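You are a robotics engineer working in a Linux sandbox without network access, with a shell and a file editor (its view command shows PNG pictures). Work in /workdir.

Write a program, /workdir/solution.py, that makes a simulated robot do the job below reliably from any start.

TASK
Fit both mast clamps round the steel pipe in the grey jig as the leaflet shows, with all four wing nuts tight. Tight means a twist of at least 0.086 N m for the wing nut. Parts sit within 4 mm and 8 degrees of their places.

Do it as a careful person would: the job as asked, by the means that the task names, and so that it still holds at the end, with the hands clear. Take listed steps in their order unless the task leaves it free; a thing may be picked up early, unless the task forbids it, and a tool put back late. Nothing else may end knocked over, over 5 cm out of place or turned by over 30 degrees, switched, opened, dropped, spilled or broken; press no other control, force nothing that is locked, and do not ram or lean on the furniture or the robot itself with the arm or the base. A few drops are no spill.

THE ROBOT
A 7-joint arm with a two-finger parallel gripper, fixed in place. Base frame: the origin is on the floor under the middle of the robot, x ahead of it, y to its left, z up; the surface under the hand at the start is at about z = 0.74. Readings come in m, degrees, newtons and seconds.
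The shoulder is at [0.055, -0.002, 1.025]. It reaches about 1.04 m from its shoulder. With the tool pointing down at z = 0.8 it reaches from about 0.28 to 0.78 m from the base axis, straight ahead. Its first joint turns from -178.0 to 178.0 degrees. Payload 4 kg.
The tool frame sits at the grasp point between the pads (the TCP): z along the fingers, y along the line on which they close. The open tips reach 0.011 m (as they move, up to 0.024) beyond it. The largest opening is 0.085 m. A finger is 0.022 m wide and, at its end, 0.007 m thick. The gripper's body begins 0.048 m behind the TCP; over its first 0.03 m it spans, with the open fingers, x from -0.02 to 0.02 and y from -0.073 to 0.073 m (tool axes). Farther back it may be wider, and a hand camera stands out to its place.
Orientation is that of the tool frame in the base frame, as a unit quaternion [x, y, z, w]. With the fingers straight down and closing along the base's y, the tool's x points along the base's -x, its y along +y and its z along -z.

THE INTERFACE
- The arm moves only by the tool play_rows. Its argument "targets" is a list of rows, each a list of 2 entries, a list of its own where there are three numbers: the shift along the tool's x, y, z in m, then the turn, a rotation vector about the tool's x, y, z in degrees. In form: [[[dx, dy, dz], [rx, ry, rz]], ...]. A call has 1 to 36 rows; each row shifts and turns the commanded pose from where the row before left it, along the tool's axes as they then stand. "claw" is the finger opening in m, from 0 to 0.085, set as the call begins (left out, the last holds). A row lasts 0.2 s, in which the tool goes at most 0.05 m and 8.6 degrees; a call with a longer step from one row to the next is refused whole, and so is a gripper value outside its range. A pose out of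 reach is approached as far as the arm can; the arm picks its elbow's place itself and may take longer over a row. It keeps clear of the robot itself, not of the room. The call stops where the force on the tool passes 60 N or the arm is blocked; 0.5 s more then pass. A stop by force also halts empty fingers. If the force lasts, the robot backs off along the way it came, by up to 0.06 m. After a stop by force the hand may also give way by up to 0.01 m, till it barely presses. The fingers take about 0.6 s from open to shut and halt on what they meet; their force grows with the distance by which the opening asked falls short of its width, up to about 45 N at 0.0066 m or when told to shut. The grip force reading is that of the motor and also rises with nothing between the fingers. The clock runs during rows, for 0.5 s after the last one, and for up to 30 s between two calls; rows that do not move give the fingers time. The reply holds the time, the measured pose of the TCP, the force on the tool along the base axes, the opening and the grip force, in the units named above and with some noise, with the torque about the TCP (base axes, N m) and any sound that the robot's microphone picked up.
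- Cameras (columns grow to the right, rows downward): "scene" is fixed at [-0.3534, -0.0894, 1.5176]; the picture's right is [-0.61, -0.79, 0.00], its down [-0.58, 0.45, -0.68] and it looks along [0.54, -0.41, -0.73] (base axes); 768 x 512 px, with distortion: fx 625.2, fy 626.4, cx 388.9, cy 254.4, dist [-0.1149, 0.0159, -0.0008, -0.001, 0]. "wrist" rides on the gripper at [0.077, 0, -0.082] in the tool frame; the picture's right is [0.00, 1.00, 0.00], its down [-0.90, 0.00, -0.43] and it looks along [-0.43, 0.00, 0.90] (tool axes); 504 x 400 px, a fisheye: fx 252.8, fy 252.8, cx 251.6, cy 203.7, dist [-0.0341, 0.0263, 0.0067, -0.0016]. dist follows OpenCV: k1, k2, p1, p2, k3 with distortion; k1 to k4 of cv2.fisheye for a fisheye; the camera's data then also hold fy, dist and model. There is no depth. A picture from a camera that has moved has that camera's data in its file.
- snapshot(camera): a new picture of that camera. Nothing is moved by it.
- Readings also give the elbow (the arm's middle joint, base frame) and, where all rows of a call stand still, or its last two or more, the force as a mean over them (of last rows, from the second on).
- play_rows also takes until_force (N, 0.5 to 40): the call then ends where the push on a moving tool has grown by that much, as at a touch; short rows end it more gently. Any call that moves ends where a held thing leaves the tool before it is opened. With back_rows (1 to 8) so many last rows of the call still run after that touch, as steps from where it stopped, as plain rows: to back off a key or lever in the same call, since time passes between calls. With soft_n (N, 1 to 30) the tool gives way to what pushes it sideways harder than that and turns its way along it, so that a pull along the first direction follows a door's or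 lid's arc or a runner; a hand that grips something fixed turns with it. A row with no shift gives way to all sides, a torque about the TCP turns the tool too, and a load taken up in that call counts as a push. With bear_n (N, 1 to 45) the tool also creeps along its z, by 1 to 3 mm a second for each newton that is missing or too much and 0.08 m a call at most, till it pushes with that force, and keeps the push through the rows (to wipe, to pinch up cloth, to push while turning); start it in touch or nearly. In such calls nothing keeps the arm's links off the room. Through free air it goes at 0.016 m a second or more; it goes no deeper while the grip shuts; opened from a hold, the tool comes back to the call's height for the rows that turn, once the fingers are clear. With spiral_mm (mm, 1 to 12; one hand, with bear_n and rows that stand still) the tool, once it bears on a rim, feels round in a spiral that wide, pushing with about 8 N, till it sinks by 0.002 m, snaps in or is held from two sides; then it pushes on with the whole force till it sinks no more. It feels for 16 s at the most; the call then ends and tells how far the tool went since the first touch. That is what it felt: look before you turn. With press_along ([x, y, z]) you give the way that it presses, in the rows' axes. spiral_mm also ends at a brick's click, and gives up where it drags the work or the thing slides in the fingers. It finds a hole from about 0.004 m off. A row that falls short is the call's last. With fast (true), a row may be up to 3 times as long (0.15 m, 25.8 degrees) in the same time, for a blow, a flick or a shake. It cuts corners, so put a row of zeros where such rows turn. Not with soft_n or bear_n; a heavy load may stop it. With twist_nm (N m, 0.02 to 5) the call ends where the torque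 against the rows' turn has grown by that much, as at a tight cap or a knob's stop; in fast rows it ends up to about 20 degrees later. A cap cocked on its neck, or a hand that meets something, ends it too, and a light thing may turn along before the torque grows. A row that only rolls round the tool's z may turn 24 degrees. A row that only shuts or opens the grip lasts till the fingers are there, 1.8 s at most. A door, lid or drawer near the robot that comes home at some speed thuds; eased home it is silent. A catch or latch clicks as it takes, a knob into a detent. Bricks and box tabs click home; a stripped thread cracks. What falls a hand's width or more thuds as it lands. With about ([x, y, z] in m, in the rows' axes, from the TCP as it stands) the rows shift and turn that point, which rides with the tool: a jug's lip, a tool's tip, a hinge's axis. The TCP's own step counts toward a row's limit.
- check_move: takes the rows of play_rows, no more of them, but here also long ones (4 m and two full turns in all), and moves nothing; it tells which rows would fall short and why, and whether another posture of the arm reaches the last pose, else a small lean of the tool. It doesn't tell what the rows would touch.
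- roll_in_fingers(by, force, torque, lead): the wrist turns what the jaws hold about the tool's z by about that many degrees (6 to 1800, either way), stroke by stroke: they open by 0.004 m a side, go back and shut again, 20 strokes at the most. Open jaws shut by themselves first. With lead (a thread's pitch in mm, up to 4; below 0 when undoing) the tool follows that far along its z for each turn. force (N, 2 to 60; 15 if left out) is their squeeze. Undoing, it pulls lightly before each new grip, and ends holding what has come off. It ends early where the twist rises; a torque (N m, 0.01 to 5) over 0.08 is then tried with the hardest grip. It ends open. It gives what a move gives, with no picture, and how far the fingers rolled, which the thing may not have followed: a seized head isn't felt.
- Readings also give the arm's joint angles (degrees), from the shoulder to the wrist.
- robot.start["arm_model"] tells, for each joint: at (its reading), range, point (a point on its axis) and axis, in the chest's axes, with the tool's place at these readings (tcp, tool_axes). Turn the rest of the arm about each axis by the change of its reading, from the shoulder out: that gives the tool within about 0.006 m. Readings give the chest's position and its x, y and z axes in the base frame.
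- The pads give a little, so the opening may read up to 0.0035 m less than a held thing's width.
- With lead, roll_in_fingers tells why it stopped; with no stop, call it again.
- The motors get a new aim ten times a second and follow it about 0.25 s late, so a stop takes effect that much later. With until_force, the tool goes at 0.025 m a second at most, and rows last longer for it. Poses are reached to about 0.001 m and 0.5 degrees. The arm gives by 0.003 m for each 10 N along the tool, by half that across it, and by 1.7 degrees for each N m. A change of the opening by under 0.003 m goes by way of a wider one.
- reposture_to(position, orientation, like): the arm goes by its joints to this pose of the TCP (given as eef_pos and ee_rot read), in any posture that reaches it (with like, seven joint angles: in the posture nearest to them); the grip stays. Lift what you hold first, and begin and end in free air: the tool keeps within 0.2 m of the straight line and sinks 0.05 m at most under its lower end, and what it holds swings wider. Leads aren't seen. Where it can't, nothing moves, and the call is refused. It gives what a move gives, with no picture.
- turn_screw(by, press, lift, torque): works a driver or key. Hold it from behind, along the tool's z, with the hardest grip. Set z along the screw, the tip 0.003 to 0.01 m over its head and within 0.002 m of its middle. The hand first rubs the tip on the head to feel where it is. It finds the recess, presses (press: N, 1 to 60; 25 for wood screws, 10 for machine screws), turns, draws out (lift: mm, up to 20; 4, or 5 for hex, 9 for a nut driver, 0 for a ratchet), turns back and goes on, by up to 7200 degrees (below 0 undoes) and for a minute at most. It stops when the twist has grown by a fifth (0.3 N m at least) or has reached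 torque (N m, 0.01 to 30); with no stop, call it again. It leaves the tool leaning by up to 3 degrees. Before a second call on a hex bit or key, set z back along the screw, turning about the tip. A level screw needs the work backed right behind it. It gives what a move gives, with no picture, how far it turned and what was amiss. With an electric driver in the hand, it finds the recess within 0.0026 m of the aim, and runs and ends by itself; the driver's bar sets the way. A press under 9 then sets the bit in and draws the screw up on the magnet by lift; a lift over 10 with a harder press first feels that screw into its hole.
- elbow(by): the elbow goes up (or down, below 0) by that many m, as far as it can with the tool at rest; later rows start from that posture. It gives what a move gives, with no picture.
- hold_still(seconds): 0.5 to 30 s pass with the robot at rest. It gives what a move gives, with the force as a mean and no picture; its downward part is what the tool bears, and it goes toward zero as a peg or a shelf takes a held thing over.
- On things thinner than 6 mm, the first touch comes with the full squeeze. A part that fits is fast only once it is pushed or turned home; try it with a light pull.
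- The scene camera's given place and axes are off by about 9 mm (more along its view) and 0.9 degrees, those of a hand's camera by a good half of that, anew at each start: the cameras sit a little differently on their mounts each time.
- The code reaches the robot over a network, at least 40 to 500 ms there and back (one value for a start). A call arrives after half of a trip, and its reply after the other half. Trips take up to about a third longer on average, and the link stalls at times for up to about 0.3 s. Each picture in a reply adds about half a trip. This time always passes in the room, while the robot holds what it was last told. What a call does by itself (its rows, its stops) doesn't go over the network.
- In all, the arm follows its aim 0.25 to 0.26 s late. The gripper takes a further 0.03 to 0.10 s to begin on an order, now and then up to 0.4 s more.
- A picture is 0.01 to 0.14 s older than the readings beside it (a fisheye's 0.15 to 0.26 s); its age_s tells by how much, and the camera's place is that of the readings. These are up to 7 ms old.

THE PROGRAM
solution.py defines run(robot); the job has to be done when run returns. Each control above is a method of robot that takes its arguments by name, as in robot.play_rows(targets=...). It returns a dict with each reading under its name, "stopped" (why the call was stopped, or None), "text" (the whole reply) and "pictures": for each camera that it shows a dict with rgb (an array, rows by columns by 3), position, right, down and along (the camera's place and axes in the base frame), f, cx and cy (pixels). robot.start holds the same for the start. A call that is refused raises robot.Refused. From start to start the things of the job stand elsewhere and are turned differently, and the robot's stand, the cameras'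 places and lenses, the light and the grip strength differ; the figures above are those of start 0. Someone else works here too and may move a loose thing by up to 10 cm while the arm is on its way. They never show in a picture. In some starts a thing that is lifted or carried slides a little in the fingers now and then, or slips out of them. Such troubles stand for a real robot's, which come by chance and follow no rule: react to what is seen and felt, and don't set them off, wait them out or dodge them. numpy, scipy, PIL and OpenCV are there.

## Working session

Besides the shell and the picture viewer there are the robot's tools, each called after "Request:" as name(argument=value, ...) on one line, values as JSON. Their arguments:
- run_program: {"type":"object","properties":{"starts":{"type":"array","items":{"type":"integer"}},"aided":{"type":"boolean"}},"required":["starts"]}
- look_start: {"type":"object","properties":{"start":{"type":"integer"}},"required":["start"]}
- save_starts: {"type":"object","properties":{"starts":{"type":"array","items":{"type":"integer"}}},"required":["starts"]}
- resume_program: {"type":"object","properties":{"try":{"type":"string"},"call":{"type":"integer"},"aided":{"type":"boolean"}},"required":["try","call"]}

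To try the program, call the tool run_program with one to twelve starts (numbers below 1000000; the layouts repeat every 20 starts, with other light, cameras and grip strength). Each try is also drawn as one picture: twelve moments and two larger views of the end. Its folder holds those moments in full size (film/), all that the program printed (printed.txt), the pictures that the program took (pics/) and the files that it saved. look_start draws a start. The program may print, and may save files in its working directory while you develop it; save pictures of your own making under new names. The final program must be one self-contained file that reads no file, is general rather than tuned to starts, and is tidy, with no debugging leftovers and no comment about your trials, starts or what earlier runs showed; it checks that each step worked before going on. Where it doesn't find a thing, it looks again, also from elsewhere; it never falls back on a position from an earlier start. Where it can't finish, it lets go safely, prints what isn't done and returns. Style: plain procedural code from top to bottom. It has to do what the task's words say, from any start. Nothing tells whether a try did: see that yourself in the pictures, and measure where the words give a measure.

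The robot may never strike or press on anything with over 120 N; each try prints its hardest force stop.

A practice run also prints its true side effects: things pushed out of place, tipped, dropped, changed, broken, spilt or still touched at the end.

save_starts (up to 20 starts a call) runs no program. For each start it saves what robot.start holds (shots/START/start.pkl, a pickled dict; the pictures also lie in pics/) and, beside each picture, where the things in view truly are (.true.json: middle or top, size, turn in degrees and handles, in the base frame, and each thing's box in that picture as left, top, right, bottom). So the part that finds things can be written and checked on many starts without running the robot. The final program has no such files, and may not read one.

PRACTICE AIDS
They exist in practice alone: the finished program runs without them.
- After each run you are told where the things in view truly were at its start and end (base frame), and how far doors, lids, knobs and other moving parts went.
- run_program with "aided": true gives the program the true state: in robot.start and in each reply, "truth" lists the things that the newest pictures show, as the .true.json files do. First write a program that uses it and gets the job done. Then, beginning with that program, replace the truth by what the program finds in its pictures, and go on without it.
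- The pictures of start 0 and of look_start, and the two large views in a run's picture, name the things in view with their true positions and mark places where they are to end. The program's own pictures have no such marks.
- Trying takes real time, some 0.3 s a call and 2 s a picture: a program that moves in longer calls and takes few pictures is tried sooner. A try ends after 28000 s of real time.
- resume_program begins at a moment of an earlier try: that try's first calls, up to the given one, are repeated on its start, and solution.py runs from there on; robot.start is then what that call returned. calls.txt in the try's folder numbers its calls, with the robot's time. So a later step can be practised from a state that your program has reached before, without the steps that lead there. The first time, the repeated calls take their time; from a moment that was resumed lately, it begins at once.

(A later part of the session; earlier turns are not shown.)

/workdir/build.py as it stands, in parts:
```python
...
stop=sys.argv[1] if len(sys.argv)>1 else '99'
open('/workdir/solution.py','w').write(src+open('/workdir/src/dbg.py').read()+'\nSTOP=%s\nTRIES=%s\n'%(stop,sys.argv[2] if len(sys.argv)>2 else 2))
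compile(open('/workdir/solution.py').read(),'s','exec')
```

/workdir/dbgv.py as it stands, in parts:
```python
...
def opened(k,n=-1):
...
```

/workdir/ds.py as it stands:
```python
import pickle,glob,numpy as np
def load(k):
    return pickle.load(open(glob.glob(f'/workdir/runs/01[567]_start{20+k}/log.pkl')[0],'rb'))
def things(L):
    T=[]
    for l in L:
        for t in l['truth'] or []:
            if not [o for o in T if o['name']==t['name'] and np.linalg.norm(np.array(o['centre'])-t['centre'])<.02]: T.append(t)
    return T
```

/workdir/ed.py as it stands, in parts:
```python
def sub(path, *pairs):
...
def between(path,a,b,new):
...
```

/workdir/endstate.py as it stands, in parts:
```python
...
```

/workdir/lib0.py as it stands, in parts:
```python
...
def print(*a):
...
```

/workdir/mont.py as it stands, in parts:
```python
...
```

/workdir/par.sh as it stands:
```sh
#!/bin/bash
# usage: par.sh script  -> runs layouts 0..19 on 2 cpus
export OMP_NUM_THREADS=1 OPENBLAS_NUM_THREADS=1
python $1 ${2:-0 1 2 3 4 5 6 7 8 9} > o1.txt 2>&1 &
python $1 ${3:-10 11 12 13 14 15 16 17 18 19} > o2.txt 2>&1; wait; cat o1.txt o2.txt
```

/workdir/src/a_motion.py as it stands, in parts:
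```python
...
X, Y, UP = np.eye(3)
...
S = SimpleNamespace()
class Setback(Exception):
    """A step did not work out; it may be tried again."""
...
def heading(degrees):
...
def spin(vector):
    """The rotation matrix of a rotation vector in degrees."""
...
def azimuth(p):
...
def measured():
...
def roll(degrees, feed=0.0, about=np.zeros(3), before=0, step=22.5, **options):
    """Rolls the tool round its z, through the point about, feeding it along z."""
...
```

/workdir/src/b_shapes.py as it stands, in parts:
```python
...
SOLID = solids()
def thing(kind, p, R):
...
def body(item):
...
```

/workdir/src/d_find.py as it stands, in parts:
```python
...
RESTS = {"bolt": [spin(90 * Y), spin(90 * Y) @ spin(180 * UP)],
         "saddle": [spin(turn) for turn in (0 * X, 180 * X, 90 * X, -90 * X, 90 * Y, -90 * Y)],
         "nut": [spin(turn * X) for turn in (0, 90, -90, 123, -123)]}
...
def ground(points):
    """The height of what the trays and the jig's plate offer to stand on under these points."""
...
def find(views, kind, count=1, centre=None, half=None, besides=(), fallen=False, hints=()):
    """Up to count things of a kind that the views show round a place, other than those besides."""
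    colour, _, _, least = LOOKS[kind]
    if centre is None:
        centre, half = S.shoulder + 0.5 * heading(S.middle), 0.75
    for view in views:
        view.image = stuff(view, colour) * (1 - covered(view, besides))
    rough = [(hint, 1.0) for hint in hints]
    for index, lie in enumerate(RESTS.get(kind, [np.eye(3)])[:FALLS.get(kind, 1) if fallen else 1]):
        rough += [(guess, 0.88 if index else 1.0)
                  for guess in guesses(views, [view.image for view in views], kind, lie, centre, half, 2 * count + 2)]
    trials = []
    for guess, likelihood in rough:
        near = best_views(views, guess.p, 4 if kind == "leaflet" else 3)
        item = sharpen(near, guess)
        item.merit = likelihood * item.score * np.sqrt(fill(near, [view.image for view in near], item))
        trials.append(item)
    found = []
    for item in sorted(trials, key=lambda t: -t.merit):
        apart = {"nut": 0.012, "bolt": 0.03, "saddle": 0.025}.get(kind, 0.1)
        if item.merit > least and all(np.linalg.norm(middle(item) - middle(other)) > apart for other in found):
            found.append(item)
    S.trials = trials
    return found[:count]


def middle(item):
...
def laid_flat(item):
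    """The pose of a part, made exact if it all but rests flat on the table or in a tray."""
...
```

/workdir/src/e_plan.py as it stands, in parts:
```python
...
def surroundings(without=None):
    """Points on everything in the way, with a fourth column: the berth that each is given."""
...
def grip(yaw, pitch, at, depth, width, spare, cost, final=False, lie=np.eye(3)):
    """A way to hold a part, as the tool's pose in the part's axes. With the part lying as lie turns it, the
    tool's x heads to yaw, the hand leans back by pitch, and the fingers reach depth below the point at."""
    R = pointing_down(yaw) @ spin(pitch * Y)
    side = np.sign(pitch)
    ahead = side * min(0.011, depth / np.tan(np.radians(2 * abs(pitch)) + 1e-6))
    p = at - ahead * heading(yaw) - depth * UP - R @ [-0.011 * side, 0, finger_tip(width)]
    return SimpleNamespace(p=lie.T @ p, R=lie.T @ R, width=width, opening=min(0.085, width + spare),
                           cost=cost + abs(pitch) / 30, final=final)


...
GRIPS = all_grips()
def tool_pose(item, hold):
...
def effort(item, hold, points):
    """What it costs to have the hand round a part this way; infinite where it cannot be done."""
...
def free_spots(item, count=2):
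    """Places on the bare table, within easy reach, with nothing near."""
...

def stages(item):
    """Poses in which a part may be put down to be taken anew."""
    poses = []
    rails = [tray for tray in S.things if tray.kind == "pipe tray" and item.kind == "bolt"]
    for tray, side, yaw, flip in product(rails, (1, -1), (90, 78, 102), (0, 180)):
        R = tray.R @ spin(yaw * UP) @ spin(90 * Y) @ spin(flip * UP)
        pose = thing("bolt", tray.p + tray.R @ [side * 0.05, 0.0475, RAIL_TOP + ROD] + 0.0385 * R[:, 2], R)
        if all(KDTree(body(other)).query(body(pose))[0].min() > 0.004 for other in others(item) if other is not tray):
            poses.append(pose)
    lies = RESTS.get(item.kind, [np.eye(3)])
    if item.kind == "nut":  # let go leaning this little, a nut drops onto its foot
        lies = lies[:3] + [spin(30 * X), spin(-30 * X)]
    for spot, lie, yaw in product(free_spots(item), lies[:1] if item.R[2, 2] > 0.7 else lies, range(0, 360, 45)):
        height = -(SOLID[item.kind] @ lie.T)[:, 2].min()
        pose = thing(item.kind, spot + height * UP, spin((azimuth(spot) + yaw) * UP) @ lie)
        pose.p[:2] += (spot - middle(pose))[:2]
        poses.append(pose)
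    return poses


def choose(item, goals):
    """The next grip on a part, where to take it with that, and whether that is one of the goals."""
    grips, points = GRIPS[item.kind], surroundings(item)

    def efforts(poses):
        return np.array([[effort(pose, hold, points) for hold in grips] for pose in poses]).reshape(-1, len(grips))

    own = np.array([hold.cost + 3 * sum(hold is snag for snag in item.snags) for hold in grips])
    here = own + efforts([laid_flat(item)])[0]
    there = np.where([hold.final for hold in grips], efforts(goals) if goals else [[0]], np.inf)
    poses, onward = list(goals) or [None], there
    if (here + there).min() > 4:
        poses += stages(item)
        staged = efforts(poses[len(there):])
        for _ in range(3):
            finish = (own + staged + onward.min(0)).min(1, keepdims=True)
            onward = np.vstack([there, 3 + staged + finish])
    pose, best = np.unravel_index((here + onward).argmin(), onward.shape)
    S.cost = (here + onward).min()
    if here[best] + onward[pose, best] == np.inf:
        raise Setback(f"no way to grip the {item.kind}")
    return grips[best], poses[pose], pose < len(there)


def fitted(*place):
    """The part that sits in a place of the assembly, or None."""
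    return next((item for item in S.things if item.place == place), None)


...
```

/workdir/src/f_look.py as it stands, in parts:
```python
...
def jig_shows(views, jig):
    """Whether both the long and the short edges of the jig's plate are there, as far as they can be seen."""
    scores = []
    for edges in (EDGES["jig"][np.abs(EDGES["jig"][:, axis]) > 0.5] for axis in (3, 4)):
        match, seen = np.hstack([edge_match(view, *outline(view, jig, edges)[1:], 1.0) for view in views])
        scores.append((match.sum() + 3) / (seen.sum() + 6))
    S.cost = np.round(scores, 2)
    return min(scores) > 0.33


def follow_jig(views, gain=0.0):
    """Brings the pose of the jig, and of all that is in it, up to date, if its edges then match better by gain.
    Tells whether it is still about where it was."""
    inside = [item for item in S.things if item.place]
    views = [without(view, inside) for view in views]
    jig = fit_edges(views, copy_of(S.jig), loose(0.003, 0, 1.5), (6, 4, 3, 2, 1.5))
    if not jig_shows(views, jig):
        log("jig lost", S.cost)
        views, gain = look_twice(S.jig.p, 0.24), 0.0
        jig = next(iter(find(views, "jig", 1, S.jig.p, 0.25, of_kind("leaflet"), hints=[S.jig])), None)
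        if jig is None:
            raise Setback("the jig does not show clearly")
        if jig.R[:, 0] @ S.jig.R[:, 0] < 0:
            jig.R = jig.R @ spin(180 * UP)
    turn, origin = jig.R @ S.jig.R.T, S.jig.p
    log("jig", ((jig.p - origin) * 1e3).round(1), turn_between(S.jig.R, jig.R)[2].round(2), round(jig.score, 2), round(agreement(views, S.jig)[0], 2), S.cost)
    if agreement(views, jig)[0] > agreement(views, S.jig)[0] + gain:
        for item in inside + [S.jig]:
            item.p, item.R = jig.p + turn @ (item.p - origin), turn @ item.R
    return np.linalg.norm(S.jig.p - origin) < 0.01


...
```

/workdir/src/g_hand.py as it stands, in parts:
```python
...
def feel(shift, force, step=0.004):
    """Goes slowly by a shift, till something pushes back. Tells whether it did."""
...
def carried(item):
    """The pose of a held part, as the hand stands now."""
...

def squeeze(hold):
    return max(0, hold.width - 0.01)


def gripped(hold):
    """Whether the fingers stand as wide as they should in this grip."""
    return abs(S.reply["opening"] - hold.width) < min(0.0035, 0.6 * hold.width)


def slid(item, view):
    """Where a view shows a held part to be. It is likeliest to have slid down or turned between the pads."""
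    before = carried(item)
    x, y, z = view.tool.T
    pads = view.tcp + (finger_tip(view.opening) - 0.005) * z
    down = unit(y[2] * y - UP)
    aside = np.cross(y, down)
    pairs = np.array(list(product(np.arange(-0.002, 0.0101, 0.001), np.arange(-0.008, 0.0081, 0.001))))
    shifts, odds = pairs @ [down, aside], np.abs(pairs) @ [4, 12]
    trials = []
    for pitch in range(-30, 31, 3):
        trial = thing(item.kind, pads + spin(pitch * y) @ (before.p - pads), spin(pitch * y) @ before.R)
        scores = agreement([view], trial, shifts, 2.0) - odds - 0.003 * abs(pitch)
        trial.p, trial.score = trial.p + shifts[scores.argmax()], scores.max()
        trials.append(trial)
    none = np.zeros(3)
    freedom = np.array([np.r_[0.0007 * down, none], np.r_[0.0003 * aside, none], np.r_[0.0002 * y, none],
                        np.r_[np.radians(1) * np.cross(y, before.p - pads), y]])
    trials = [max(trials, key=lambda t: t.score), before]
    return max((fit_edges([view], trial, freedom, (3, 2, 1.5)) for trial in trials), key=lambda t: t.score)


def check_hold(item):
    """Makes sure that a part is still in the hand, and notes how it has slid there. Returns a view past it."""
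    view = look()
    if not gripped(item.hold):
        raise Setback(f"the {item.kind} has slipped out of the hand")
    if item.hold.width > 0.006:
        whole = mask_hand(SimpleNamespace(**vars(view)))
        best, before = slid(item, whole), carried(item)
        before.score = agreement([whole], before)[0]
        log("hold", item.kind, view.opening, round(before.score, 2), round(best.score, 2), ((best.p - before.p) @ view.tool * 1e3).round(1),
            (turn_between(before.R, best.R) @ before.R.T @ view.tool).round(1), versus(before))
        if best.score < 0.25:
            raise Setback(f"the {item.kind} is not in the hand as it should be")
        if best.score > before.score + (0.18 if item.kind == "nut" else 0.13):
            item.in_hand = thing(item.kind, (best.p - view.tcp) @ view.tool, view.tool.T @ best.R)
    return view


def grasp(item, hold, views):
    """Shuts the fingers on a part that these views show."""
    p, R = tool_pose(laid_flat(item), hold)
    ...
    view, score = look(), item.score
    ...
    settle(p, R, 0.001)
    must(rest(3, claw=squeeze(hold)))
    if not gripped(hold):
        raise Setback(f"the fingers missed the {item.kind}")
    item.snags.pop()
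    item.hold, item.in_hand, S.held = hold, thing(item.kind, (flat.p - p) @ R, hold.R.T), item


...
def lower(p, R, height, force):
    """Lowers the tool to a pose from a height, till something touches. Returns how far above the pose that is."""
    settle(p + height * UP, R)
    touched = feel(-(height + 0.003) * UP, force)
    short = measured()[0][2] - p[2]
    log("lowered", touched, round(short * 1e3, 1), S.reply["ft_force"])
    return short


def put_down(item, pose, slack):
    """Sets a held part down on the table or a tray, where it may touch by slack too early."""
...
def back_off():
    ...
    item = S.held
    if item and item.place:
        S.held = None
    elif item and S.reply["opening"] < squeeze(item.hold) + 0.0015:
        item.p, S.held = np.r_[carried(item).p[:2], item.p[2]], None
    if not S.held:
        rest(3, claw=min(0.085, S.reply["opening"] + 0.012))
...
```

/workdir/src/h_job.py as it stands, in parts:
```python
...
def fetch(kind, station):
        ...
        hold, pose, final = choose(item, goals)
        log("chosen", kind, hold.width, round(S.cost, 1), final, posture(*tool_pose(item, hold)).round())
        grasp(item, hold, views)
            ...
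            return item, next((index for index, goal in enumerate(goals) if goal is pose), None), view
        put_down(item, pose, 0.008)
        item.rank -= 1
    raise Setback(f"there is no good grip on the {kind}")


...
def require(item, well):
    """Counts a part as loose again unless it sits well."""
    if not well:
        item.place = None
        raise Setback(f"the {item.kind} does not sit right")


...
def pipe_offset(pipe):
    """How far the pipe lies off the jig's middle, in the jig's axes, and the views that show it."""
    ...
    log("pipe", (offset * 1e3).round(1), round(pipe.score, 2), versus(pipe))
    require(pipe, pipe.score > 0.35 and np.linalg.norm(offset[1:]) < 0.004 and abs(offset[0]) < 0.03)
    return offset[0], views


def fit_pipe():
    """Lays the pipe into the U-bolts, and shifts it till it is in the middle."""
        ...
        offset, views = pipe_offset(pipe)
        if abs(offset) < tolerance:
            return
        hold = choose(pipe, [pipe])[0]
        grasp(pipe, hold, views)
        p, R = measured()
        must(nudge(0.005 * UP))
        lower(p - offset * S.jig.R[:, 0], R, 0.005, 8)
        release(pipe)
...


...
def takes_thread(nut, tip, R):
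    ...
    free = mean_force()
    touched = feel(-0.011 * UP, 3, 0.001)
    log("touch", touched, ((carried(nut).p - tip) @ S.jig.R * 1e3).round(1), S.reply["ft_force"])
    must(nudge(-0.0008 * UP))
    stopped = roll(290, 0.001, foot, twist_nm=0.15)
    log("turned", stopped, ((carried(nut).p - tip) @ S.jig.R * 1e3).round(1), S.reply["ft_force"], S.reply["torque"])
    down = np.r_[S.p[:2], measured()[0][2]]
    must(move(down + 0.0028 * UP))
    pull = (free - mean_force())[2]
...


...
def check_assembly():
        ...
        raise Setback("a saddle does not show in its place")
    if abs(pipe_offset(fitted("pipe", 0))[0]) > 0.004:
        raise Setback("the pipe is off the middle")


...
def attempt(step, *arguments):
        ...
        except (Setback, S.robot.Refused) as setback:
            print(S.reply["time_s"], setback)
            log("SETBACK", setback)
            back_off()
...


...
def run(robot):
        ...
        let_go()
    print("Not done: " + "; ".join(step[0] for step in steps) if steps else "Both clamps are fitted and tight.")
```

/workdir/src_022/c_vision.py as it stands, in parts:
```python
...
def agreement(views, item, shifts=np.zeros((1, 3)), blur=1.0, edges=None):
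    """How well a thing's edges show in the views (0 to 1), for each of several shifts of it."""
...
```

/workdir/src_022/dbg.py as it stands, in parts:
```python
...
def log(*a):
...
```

```bash
cd /workdir; cat > /tmp/e.py <<'EOF'
from ed import sub, between
sub('src/e_plan.py',
('''    return SimpleNamespace(p=lie.T @ p, R=lie.T @ R, width=width, opening=min(0.085, width + spare),
                           cost=cost + abs(pitch) / 30, final=final)
''','''    return SimpleNamespace(p=lie.T @ p, R=lie.T @ R, width=width, opening=min(0.085, width + spare),
                           shut=max(0, width - 0.01), cost=cost + abs(pitch) / 30, final=final)
'''),
('''def stages(item):''','''def resting(kind, spot, lie):
    """The poses in which a part lies this way round a spot on the table."""
    poses = []
    for yaw in range(0, 360, 45):
        pose = thing(kind, spot - (SOLID[kind] @ lie.T)[:, 2].min() * UP, spin((azimuth(spot) + yaw) * UP) @ lie)
        pose.p[:2] += (spot - middle(pose))[:2]
        poses.append(pose)
    return poses


def stages(item):'''))
between('src/e_plan.py','''    for spot, lie, yaw in product(free_spots(item), lies[:1]''','''def choose(item, goals):''','''    for spot, lie in product(free_spots(item), lies[:1] if item.R[2, 2] > 0.7 else lies):
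        poses += resting(item.kind, spot, lie)
    return poses


def makeshift(item):
    """A grip that just pinches a part as it lies, and a place with more room to take it to."""
    shape, points = SOLID[item.kind] @ item.R.T, surroundings(item)
    centre = shape.mean(0)
    depth = min(0.008, middle(item)[2] - ground(middle(item)[None])[0] - 0.0008)
    options = []
    for yaw, pitch in product(range(0, 360, 15), (0, 15, -15, 30, -30, 45, -45)):
        across = (shape - centre) @ heading(yaw - 90)
        at = centre + (across.max() + across.min()) / 2 * heading(yaw - 90)
        hold = grip(yaw, pitch, at, depth, np.ptp(across), 0.008, 60 * np.ptp(across), lie=item.R)
        hold.shut = 0
        failed = sum(np.linalg.norm(hold.R - snag.R) < 0.6 for snag in item.snags)
        if hold.width < 0.08:
            options.append((hold.cost + 3 * failed + effort(item, hold, points), hold))
    cost, hold = min(options, key=lambda option: option[0])
    poses = [pose for spot in free_spots(item, 1) for pose in resting(item.kind, spot, item.R)]
    if cost == np.inf or not poses:
        raise Setback(f"there is no way to grip the {item.kind}")
    return hold, min(poses, key=lambda pose: effort(pose, hold, points)), False


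''')
sub('src/e_plan.py',
('''    here = own + efforts([laid_flat(item)])[0]
''','''    here = own + efforts([laid_flat(item)])[0]
    if here.min() == np.inf:
        return makeshift(item)
'''),
('''        raise Setback(f"no way to grip the {item.kind}")
''','''        return makeshift(item)
'''),
('''    S.cost = (here + onward).min()
''','''    log("cost", round((here + onward).min(), 1))
'''))
between('src/g_hand.py','def squeeze(hold):','def slid(','''def gripped(hold):
    """Whether the fingers stand as wide as they should in this grip."""
    least = hold.width - 0.0035 if hold.shut else 0.0012
    return least < S.reply["opening"] < hold.width + 0.0035


''')
sub('src/g_hand.py',
('if item.hold.width > 0.006:','if item.hold.shut:'),
('claw=squeeze(hold)','claw=hold.shut'),
('''    item.snags.pop()
''','''    item.snags.pop()
    item.rank = -1
'''),
('''thing(item.kind, (flat.p - p) @ R, hold.R.T), item''','''thing(item.kind, (flat.p - p) @ R, R.T @ flat.R), item'''),
('''    touched = feel(-(height + 0.003) * UP, force)
    short = measured()[0][2] - p[2]
    log("lowered", touched, round(short * 1e3, 1), S.reply["ft_force"])
    return short
''','''    feel(-(height + 0.003) * UP, force)
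    log("lowered", round((measured()[0][2] - p[2]) * 1e3, 1), S.reply["ft_force"])
    return measured()[0][2] - p[2]
'''),
('''    if item and item.place:
        S.held = None
    elif item and S.reply["opening"] < squeeze(item.hold) + 0.0015:
        item.p, S.held = np.r_[carried(item).p[:2], item.p[2]], None
''','''    if item and S.reply["opening"] < item.hold.shut + 0.0012:
        item.p, item.place, S.held = np.r_[carried(item).p[:2], item.p[2]], None, None
    elif item and item.place:
        S.held = None
'''))
sub('src/h_job.py',
('''hold.width, round(S.cost, 1), final,''','''round(hold.width, 4), hold.shut > 0, final,'''),
('''        put_down(item, pose, 0.008)
        item.rank -= 1
''','''        put_down(item, pose, 0.008 if hold.shut else 0.02)
'''),
('''        item.place = None
        raise Setback(f"the {item.kind} does not sit right")''','''        item.place, item.rank = None, -2
        raise Setback(f"the {item.kind} does not sit right")'''),
('''    require(pipe, pipe.score > 0.35 and np.linalg.norm(offset[1:]) < 0.004 and abs(offset[0]) < 0.03)
    return offset[0], views
''','''    return offset, views
'''),
('''        if abs(offset) < tolerance:
            return
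        hold = choose(pipe, [pipe])[0]
''','''        require(pipe, pipe.score > 0.35 and np.linalg.norm(offset[1:]) < 0.004 and abs(offset[0]) < 0.03)
        if abs(offset[0]) < tolerance:
            return
        hold = choose(pipe, [pipe])[0]
'''),
('lower(p - offset * S.jig.R[:, 0], R, 0.005, 8)','lower(p - offset[0] * S.jig.R[:, 0], R, 0.005, 8)'),
('if abs(pipe_offset(fitted("pipe", 0))[0]) > 0.004:','if np.linalg.norm(pipe_offset(fitted("pipe", 0))[0]) > 0.004:'),
('touched = feel(-0.011 * UP, 3, 0.001)\n    log("touch", touched,','feel(-0.011 * UP, 3, 0.001)\n    log("touch",'),
('''stopped = roll(290, 0.001, foot, twist_nm=0.15)
    log("turned", stopped,''','''roll(290, 0.001, foot, twist_nm=0.15)
    if not gripped(nut.hold):
        raise Setback("the wing nut has slipped out of the hand")
    log("turned", S.reply["stopped"],'''),
('''            print(S.reply["time_s"], setback)
''','''            print("Setback:", setback)
'''),
('''    print("Not done: " + "; ".join(step[0] for step in steps) if steps else "Both clamps are fitted and tight.")''',
'''    undone = dict.fromkeys(step[0] for step in steps)
    print("Not done: " + "; ".join(undone) if undone else "Both clamps are fitted and tight.")'''))
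sub('src/f_look.py',('''    S.cost = np.round(scores, 2)
''',''),('log("jig lost", S.cost)','log("jig lost")'),(', round(agreement(views, S.jig)[0], 2), S.cost)',', round(agreement(views, S.jig)[0], 2))'))
sub('src/d_find.py',('''    S.trials = trials
''','''    keep_trials(trials)
'''))
open('src/dbg.py','a').write('def keep_trials(t): S.trials = t\n')
EOF
PYTHONPATH=. python /tmp/e.py; cat ed.py; grep -n "squeeze\|S.cost" src/*.py; cat dev.py | head -20; cat t25.py
```

```text
def sub(path, *pairs):
    s=open(path).read()
    for a,b in pairs:
        assert a in s, (path,a)
        s=s.replace(a,b)
    open(path,'w').write(s)
def between(path,a,b,new):
    s=open(path).read(); i=s.index(a); j=s.index(b,i) if b else len(s)
    open(path,'w').write(s[:i]+new+s[j:])
src/test_fall.py:13:                log("chosen", kind, hold.width, round(S.cost, 1), final, 'tilt', round(np.degrees(np.arccos(min(1, -tool_pose(item, hold)[1][2, 2])))), 'lie', item.R[2].round(2))
import glob,os
_src=''.join(open(f).read() for f in sorted(glob.glob('/workdir/src/[a-z]_*.py')))
exec(compile(_src,'solution_parts','exec'))
from ds import *
from mont import mont
np.set_printoptions(suppress=True,precision=2,linewidth=180)
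def note(*a): pass
def keep(*a): pass
def log(*a): pass
def begin(L):
    pic,r=L[0]['pic'],L[0]['r']; S.calibrated=False
    v=make_view(pic,r); S.mount=np.r_[v.axes.T@v.tool@[.077,0,-.082],0,0,0]; learn_arm(pickle.load(open('/workdir/shots/0/start.pkl','rb')))
def mv(l): return mask_hand(make_view(l['pic'],l['r']))
def draw(view,items,scale=3,size=None,edges=None):
    im=cv2.resize(view.lens['rgb'],None,fx=scale,fy=scale,interpolation=cv2.INTER_CUBIC).copy()
    for it in items:
        px=outline(view,it,EDGES[it.kind] if edges is None else edges)[1]
        for q in (px+.5)*scale-.5: cv2.circle(im,tuple(np.round(q).astype(int)),1,(0,255,255),-1)
    if size:
        c=np.round(px.mean(0)*scale).astype(int); im=np.pad(im,((size,size),(size,size),(0,0))); c=np.clip(c,0,[504*scale,400*scale]); im=im[c[1]+size//2:c[1]+size//2+size,c[0]+size//2:c[0]+size//2+size]
from dbgv import *
import time,sys
# planner on fallen parts
for k in map(int,sys.argv[1:]):
    rng=np.random.default_rng(k)
    L=opened(k)
    for kind,lies,need in (('nut',(1,2,3,4),5),):
        i=[j for j,l in enumerate(L) if sum(t[3] is not None for t in l['things'])==need and len(l['things'])>8][2]
        S.mount=L[i]['mount']; base=[thing(k_,p,R) for k_,p,R,f in L[i]['things']]
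        for t,(_,_,_,f) in zip(base,L[i]['things']): t.place=f
        S.jig=[t for t in base if t.kind=='jig'][0]
        for li in lies:
            S.things=list(base); lie=RESTS[kind][li]
            while 1:
                sp=S.bare[rng.integers(len(S.bare)),:3]
                it=thing(kind,sp-(SOLID[kind]@lie.T)[:,2].min()*UP,spin(rng.uniform(0,360)*UP)@lie)
                if .4<radius(sp)<.78 and abs(wrap(azimuth(sp)-S.middle))<40 and KDTree(surroundings()[:,:2]).query(body(it)[:,:2])[0].min()>.02: break
            S.things.append(it)
            out=[]; t0=time.time()
            for n in range(5):
                try: h,pose,fin=choose(it,[] if kind=='nut' else goals_for(kind,-1))
                except Setback as e: out.append('FAIL'); break
                p,R=tool_pose(it,h); out.append('w%d t%d c%.0f'%(h.width*1e3,np.degrees(np.arccos(min(1,-R[2,2]))),S.cost))
                if fin: break
                it.p,it.R=pose.p,pose.R; out[-1]+='>%d'%np.argmax([l[2]@it.R[2] for l in RESTS[kind]])
            print(k,kind,li,round(radius(sp),2),' | '.join(out),'%.0fs'%(time.time()-t0),flush=True)
```

```bash
cd /workdir; cat > /tmp/e.py <<'EOF'
from ed import sub, between
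between('src/e_plan.py','def makeshift(item):','def fitted(','''def makeshift(item):
    """A grip that just pinches a part as it lies, and a place with more room to take it to; or None."""
    flat, points = laid_flat(item), surroundings(item)
    shape = SOLID[item.kind] @ flat.R.T
    centre = shape.mean(0)
    depth = min(0.008, middle(flat)[2] - ground(middle(flat)[None])[0] - 0.0008)
    options = []
    for yaw, pitch in product(range(0, 360, 15), (0, 15, -15, 30, -30, 45, -45)):
        across = (shape - centre) @ heading(yaw - 90)
        if np.ptp(across) < 0.08:
            at = centre + (across.max() + across.min()) / 2 * heading(yaw - 90)
            hold = grip(yaw, pitch, at, depth, np.ptp(across), 0.008, 60 * np.ptp(across), lie=flat.R)
            hold.shut = 0
            failed = sum(np.linalg.norm(hold.R - snag.R) < 0.6 for snag in item.snags)
            options.append((hold.cost + 3 * failed + effort(flat, hold, points), hold))
    cost, hold = min(options, key=lambda option: option[0])
    poses = [pose for spot in free_spots(item, 1) for pose in resting(item.kind, spot, flat.R)]
    log("makeshift", round(cost, 1))
    if cost == np.inf or not poses:
        return None
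    return hold, min(poses, key=lambda pose: effort(pose, hold, points)), False


def best_chain(item, goals):
    """The first grip of the cheapest chain of grips that ends at a goal, and where it takes the part; or None."""
    grips, points = GRIPS[item.kind], surroundings(item)

    def efforts(poses):
        return np.array([[effort(pose, hold, points) for hold in grips] for pose in poses]).reshape(-1, len(grips))

    own = np.array([hold.cost + 3 * sum(hold is snag for snag in item.snags) for hold in grips])
    here = own + efforts([laid_flat(item)])[0]
    there = np.where([hold.final for hold in grips], efforts(goals) if goals else [[0]], np.inf)
    poses, onward = list(goals) or [None], there
    if (here + there).min() > 4 and here.min() < np.inf:
        poses += stages(item)
        staged = efforts(poses[len(there):])
        for _ in range(3):
            finish = (own + staged + onward.min(0)).min(1, keepdims=True)
            onward = np.vstack([there, 3 + staged + finish])
    pose, best = np.unravel_index((here + onward).argmin(), onward.shape)
    log("cost", round((here + onward).min(), 1))
    if here[best] + onward[pose, best] == np.inf:
        return None
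    return grips[best], poses[pose], pose < len(there)


def choose(item, goals):
    """The next grip on a part, where to take it with that, and whether that is one of the goals."""
    choice = makeshift(item) if len(item.snags) % 3 == 2 else None
    choice = choice or best_chain(item, goals) or makeshift(item)
    if choice is None:
        raise Setback(f"there is no way to grip the {item.kind}")
    return choice


''')
sub('src/g_hand.py',('''    item.snags.pop()
    item.rank = -1
''','''    item.snags, item.rank = item.snags[:-1] if hold.shut else [], -1
'''))
EOF
PYTHONPATH=. python /tmp/e.py
cat > src/test_drop.py <<'EOF'

_follow, _grasp, _begin = follow, grasp, begin
_D = SimpleNamespace(at=None)
def begin(robot):
    _begin(robot)
    _D.rng = np.random.default_rng(int(robot.start["pictures"]["wrist"]["rgb"].sum()))
    _D.left = dict(bolt=0, pipe=0, saddle=0, nut=3); _D.done = []
    kind = _D.rng.choice(KINDS); _D.left[kind] = 2
def grasp(item, hold, views):
    _grasp(item, hold, views); _D.at = None
    if _D.left[item.kind] > 0 and not item.place and not any(item is t for t in _D.done) and hold.final:
        _D.at = S.reply['time_s'] + _D.rng.uniform(4, 15)
def follow(poses, **options):
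    item = S.held
    if item and not item.place and _D.at is not None and not options and len(poses) > 3 and S.reply['time_s'] + 0.2 * len(poses) > _D.at:
        k = int(np.clip((_D.at - S.reply['time_s']) / 0.2, 0, len(poses) - 2))
        _D.at = None; _D.left[item.kind] -= 1; _D.done.append(item)
        stopped = _follow(poses[:k])
        if stopped: return stopped
        at = carried(item)
        _follow(poses[k:k + 2], claw=min(0.085, item.hold.width + 0.014)); _follow([(S.p, S.R)] * 2); _follow([(S.p, S.R)] * 4, claw=item.hold.shut)
        log('DROPPED', item.kind, 'jig frame', ((middle(at) - S.jig.p) @ S.jig.R * 1e3).round())
        return 'the held thing left the tool'
    return _follow(poses, **options)
EOF
python build.py 99 8; cat src/test_drop.py >> solution.py; echo "KINDS=['bolt','saddle','saddle','pipe','nut']" >> solution.py; python -c "import solution"; cat dbgv.py
```

```text
from dev import *
import PIL.Image as I
def run_dir(k,n=-1): return sorted(glob.glob(f'/workdir/runs/*_start{k}'))[n]
def opened(k,n=-1):
    d=run_dir(k,n); D=pickle.load(open(d+'/log.pkl','rb')); vars(S).update(D['S']); S.dir=d; S.LOG=D['LOG']; S.files=sorted(f for f in glob.glob(d+'/pics/*wrist.png')); return D['LOG']
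def getv(i):
    l=S.LOG[i]; off=len(S.files)-len(S.LOG); pic=dict(l['pic'],rgb=np.array(I.open(S.files[i+off]).convert('RGB')))
    return mask_hand(make_view(pic,l['r']))
def gett(i):
    l=S.LOG[i]; T=[thing(k,p,R) for k,p,R,f in l['things']]
    if l['held']:
        k,p,R=l['held']; v=getv(i); T=[thing(k,v.tcp+v.tool@p,v.tool@R)]+T
    return T
```

```bash
cd /workdir; echo "def keep_trials(t): S.trials = t" >> dev.py; cat > t27.py <<'EOF'
from dbgv import *
import time,sys
for k in map(int,sys.argv[1:]):
    rng=np.random.default_rng(k); L=opened(k)
    i=[j for j,l in enumerate(L) if sum(t[3] is not None for t in l['things'])==6 and len(l['things'])>8][2]
    base=[thing(k_,p,R) for k_,p,R,f in L[i]['things']]
    for t,(_,_,_,f) in zip(base,L[i]['things']): t.place=f
    S.jig=[t for t in base if t.kind=='jig'][0]
    for n in range(10):
        S.things=list(base); li=rng.integers(5); lie=RESTS['nut'][li]
        while 1:
            q=np.array([rng.uniform(-.12,.12),rng.uniform(-.085,.085),0]); sp=S.jig.p+S.jig.R@q; sp[2]=ground(sp[None])[0]
            it=thing('nut',sp-(SOLID['nut']@lie.T)[:,2].min()*UP,spin(rng.uniform(0,360)*UP)@lie)
            pts=surroundings(); pts=pts[pts[:,2]>sp[2]+.001]
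            if KDTree(pts[:,:3]).query(body(it))[0].min()>.003 and np.ptp(ground(body(it)))==0 and not(abs(q[1])<.02 and abs(q[0])<.095): break
        S.things.append(it); t0=time.time()
        m=makeshift(it); P=surroundings(it); reg=min(effort(it,h,P) for h in GRIPS['nut'])
        print(k,li,(q*1e3).round()[:2],'regular',reg<99,'makeshift',m and 'w%d t%d'%(m[0].width*1e3,np.degrees(np.arccos(min(1,-tool_pose(it,m[0])[1][2,2])))),'%.1fs'%(time.time()-t0),flush=True)
EOF
./par.sh t27.py "53 55" "58 56"
```

```text
53 3 [46. 85.] regular True makeshift w23 t14 0.7s
53 0 [ 57. -77.] regular True makeshift w15 t0 2.1s
53 3 [-6. 29.] regular False makeshift None 0.9s
53 3 [-103.   68.] regular True makeshift w37 t0 0.6s
53 3 [ 3. 41.] regular False makeshift None 0.9s
53 4 [116.  69.] regular True makeshift w31 t0 0.7s
53 1 [-50. -85.] regular True makeshift w20 t0 0.8s
53 0 [ 7. 70.] regular True makeshift w37 t15 1.1s
53 2 [ 68. -67.] regular True makeshift w38 t0 0.8s
53 0 [ 72. -83.] regular True makeshift w15 t0 2.5s
55 4 [107. -73.] regular False makeshift w35 t0 0.5s
55 4 [-106.  -81.] regular True makeshift w30 t0 0.5s
55 3 [ 23. -39.] regular False makeshift None 0.9s
55 2 [ 77. -77.] regular True makeshift w31 t0 0.8s
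55 0 [14. 84.] regular True makeshift w37 t15 1.7s
55 3 [ 26. -22.] regular False makeshift None 1.0s
55 4 [ 16. -83.] regular False makeshift w34 t0 0.6s
55 3 [ 52. -82.] regular True makeshift w26 t0 1.2s
55 3 [-0. 78.] regular True makeshift w23 t14 0.8s
55 1 [-76. -39.] regular False makeshift None 0.7s
58 2 [117.  38.] regular True makeshift w36 t0 0.7s
58 1 [-87.  74.] regular True makeshift w31 t0 0.6s
58 0 [-47.  83.] regular True makeshift w15 t15 1.9s
58 4 [-81.  29.] regular False makeshift None 0.8s
58 3 [-7. 83.] regular True makeshift w22 t14 0.5s
58 2 [-98. -24.] regular False makeshift None 0.8s
58 1 [-91. -49.] regular True makeshift w38 t14 0.7s
58 2 [-12. -72.] regular True makeshift w36 t0 0.6s
58 2 [88. 81.] regular True makeshift w19 t0 0.9s
58 0 [-48. -73.] regular True makeshift w22 t15 1.0s
56 1 [-116.   82.] regular True makeshift w23 t0 0.8s
56 3 [81. 74.] regular True makeshift w23 t14 0.5s
56 1 [118.  41.] regular False makeshift w33 t0 0.4s
56 2 [-117.   70.] regular True makeshift w21 t0 0.5s
56 0 [ 68. -77.] regular True makeshift w15 t15 1.5s
56 4 [ -0. -38.] regular False makeshift None 1.1s
56 1 [ 37. -77.] regular True makeshift w21 t15 1.0s
56 1 [-46.  85.] regular True makeshift w20 t0 1.0s
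56 4 [ 93. -69.] regular False makeshift w27 t0 0.5s
56 2 [-79. -79.] regular True makeshift w25 t0 1.2s
```

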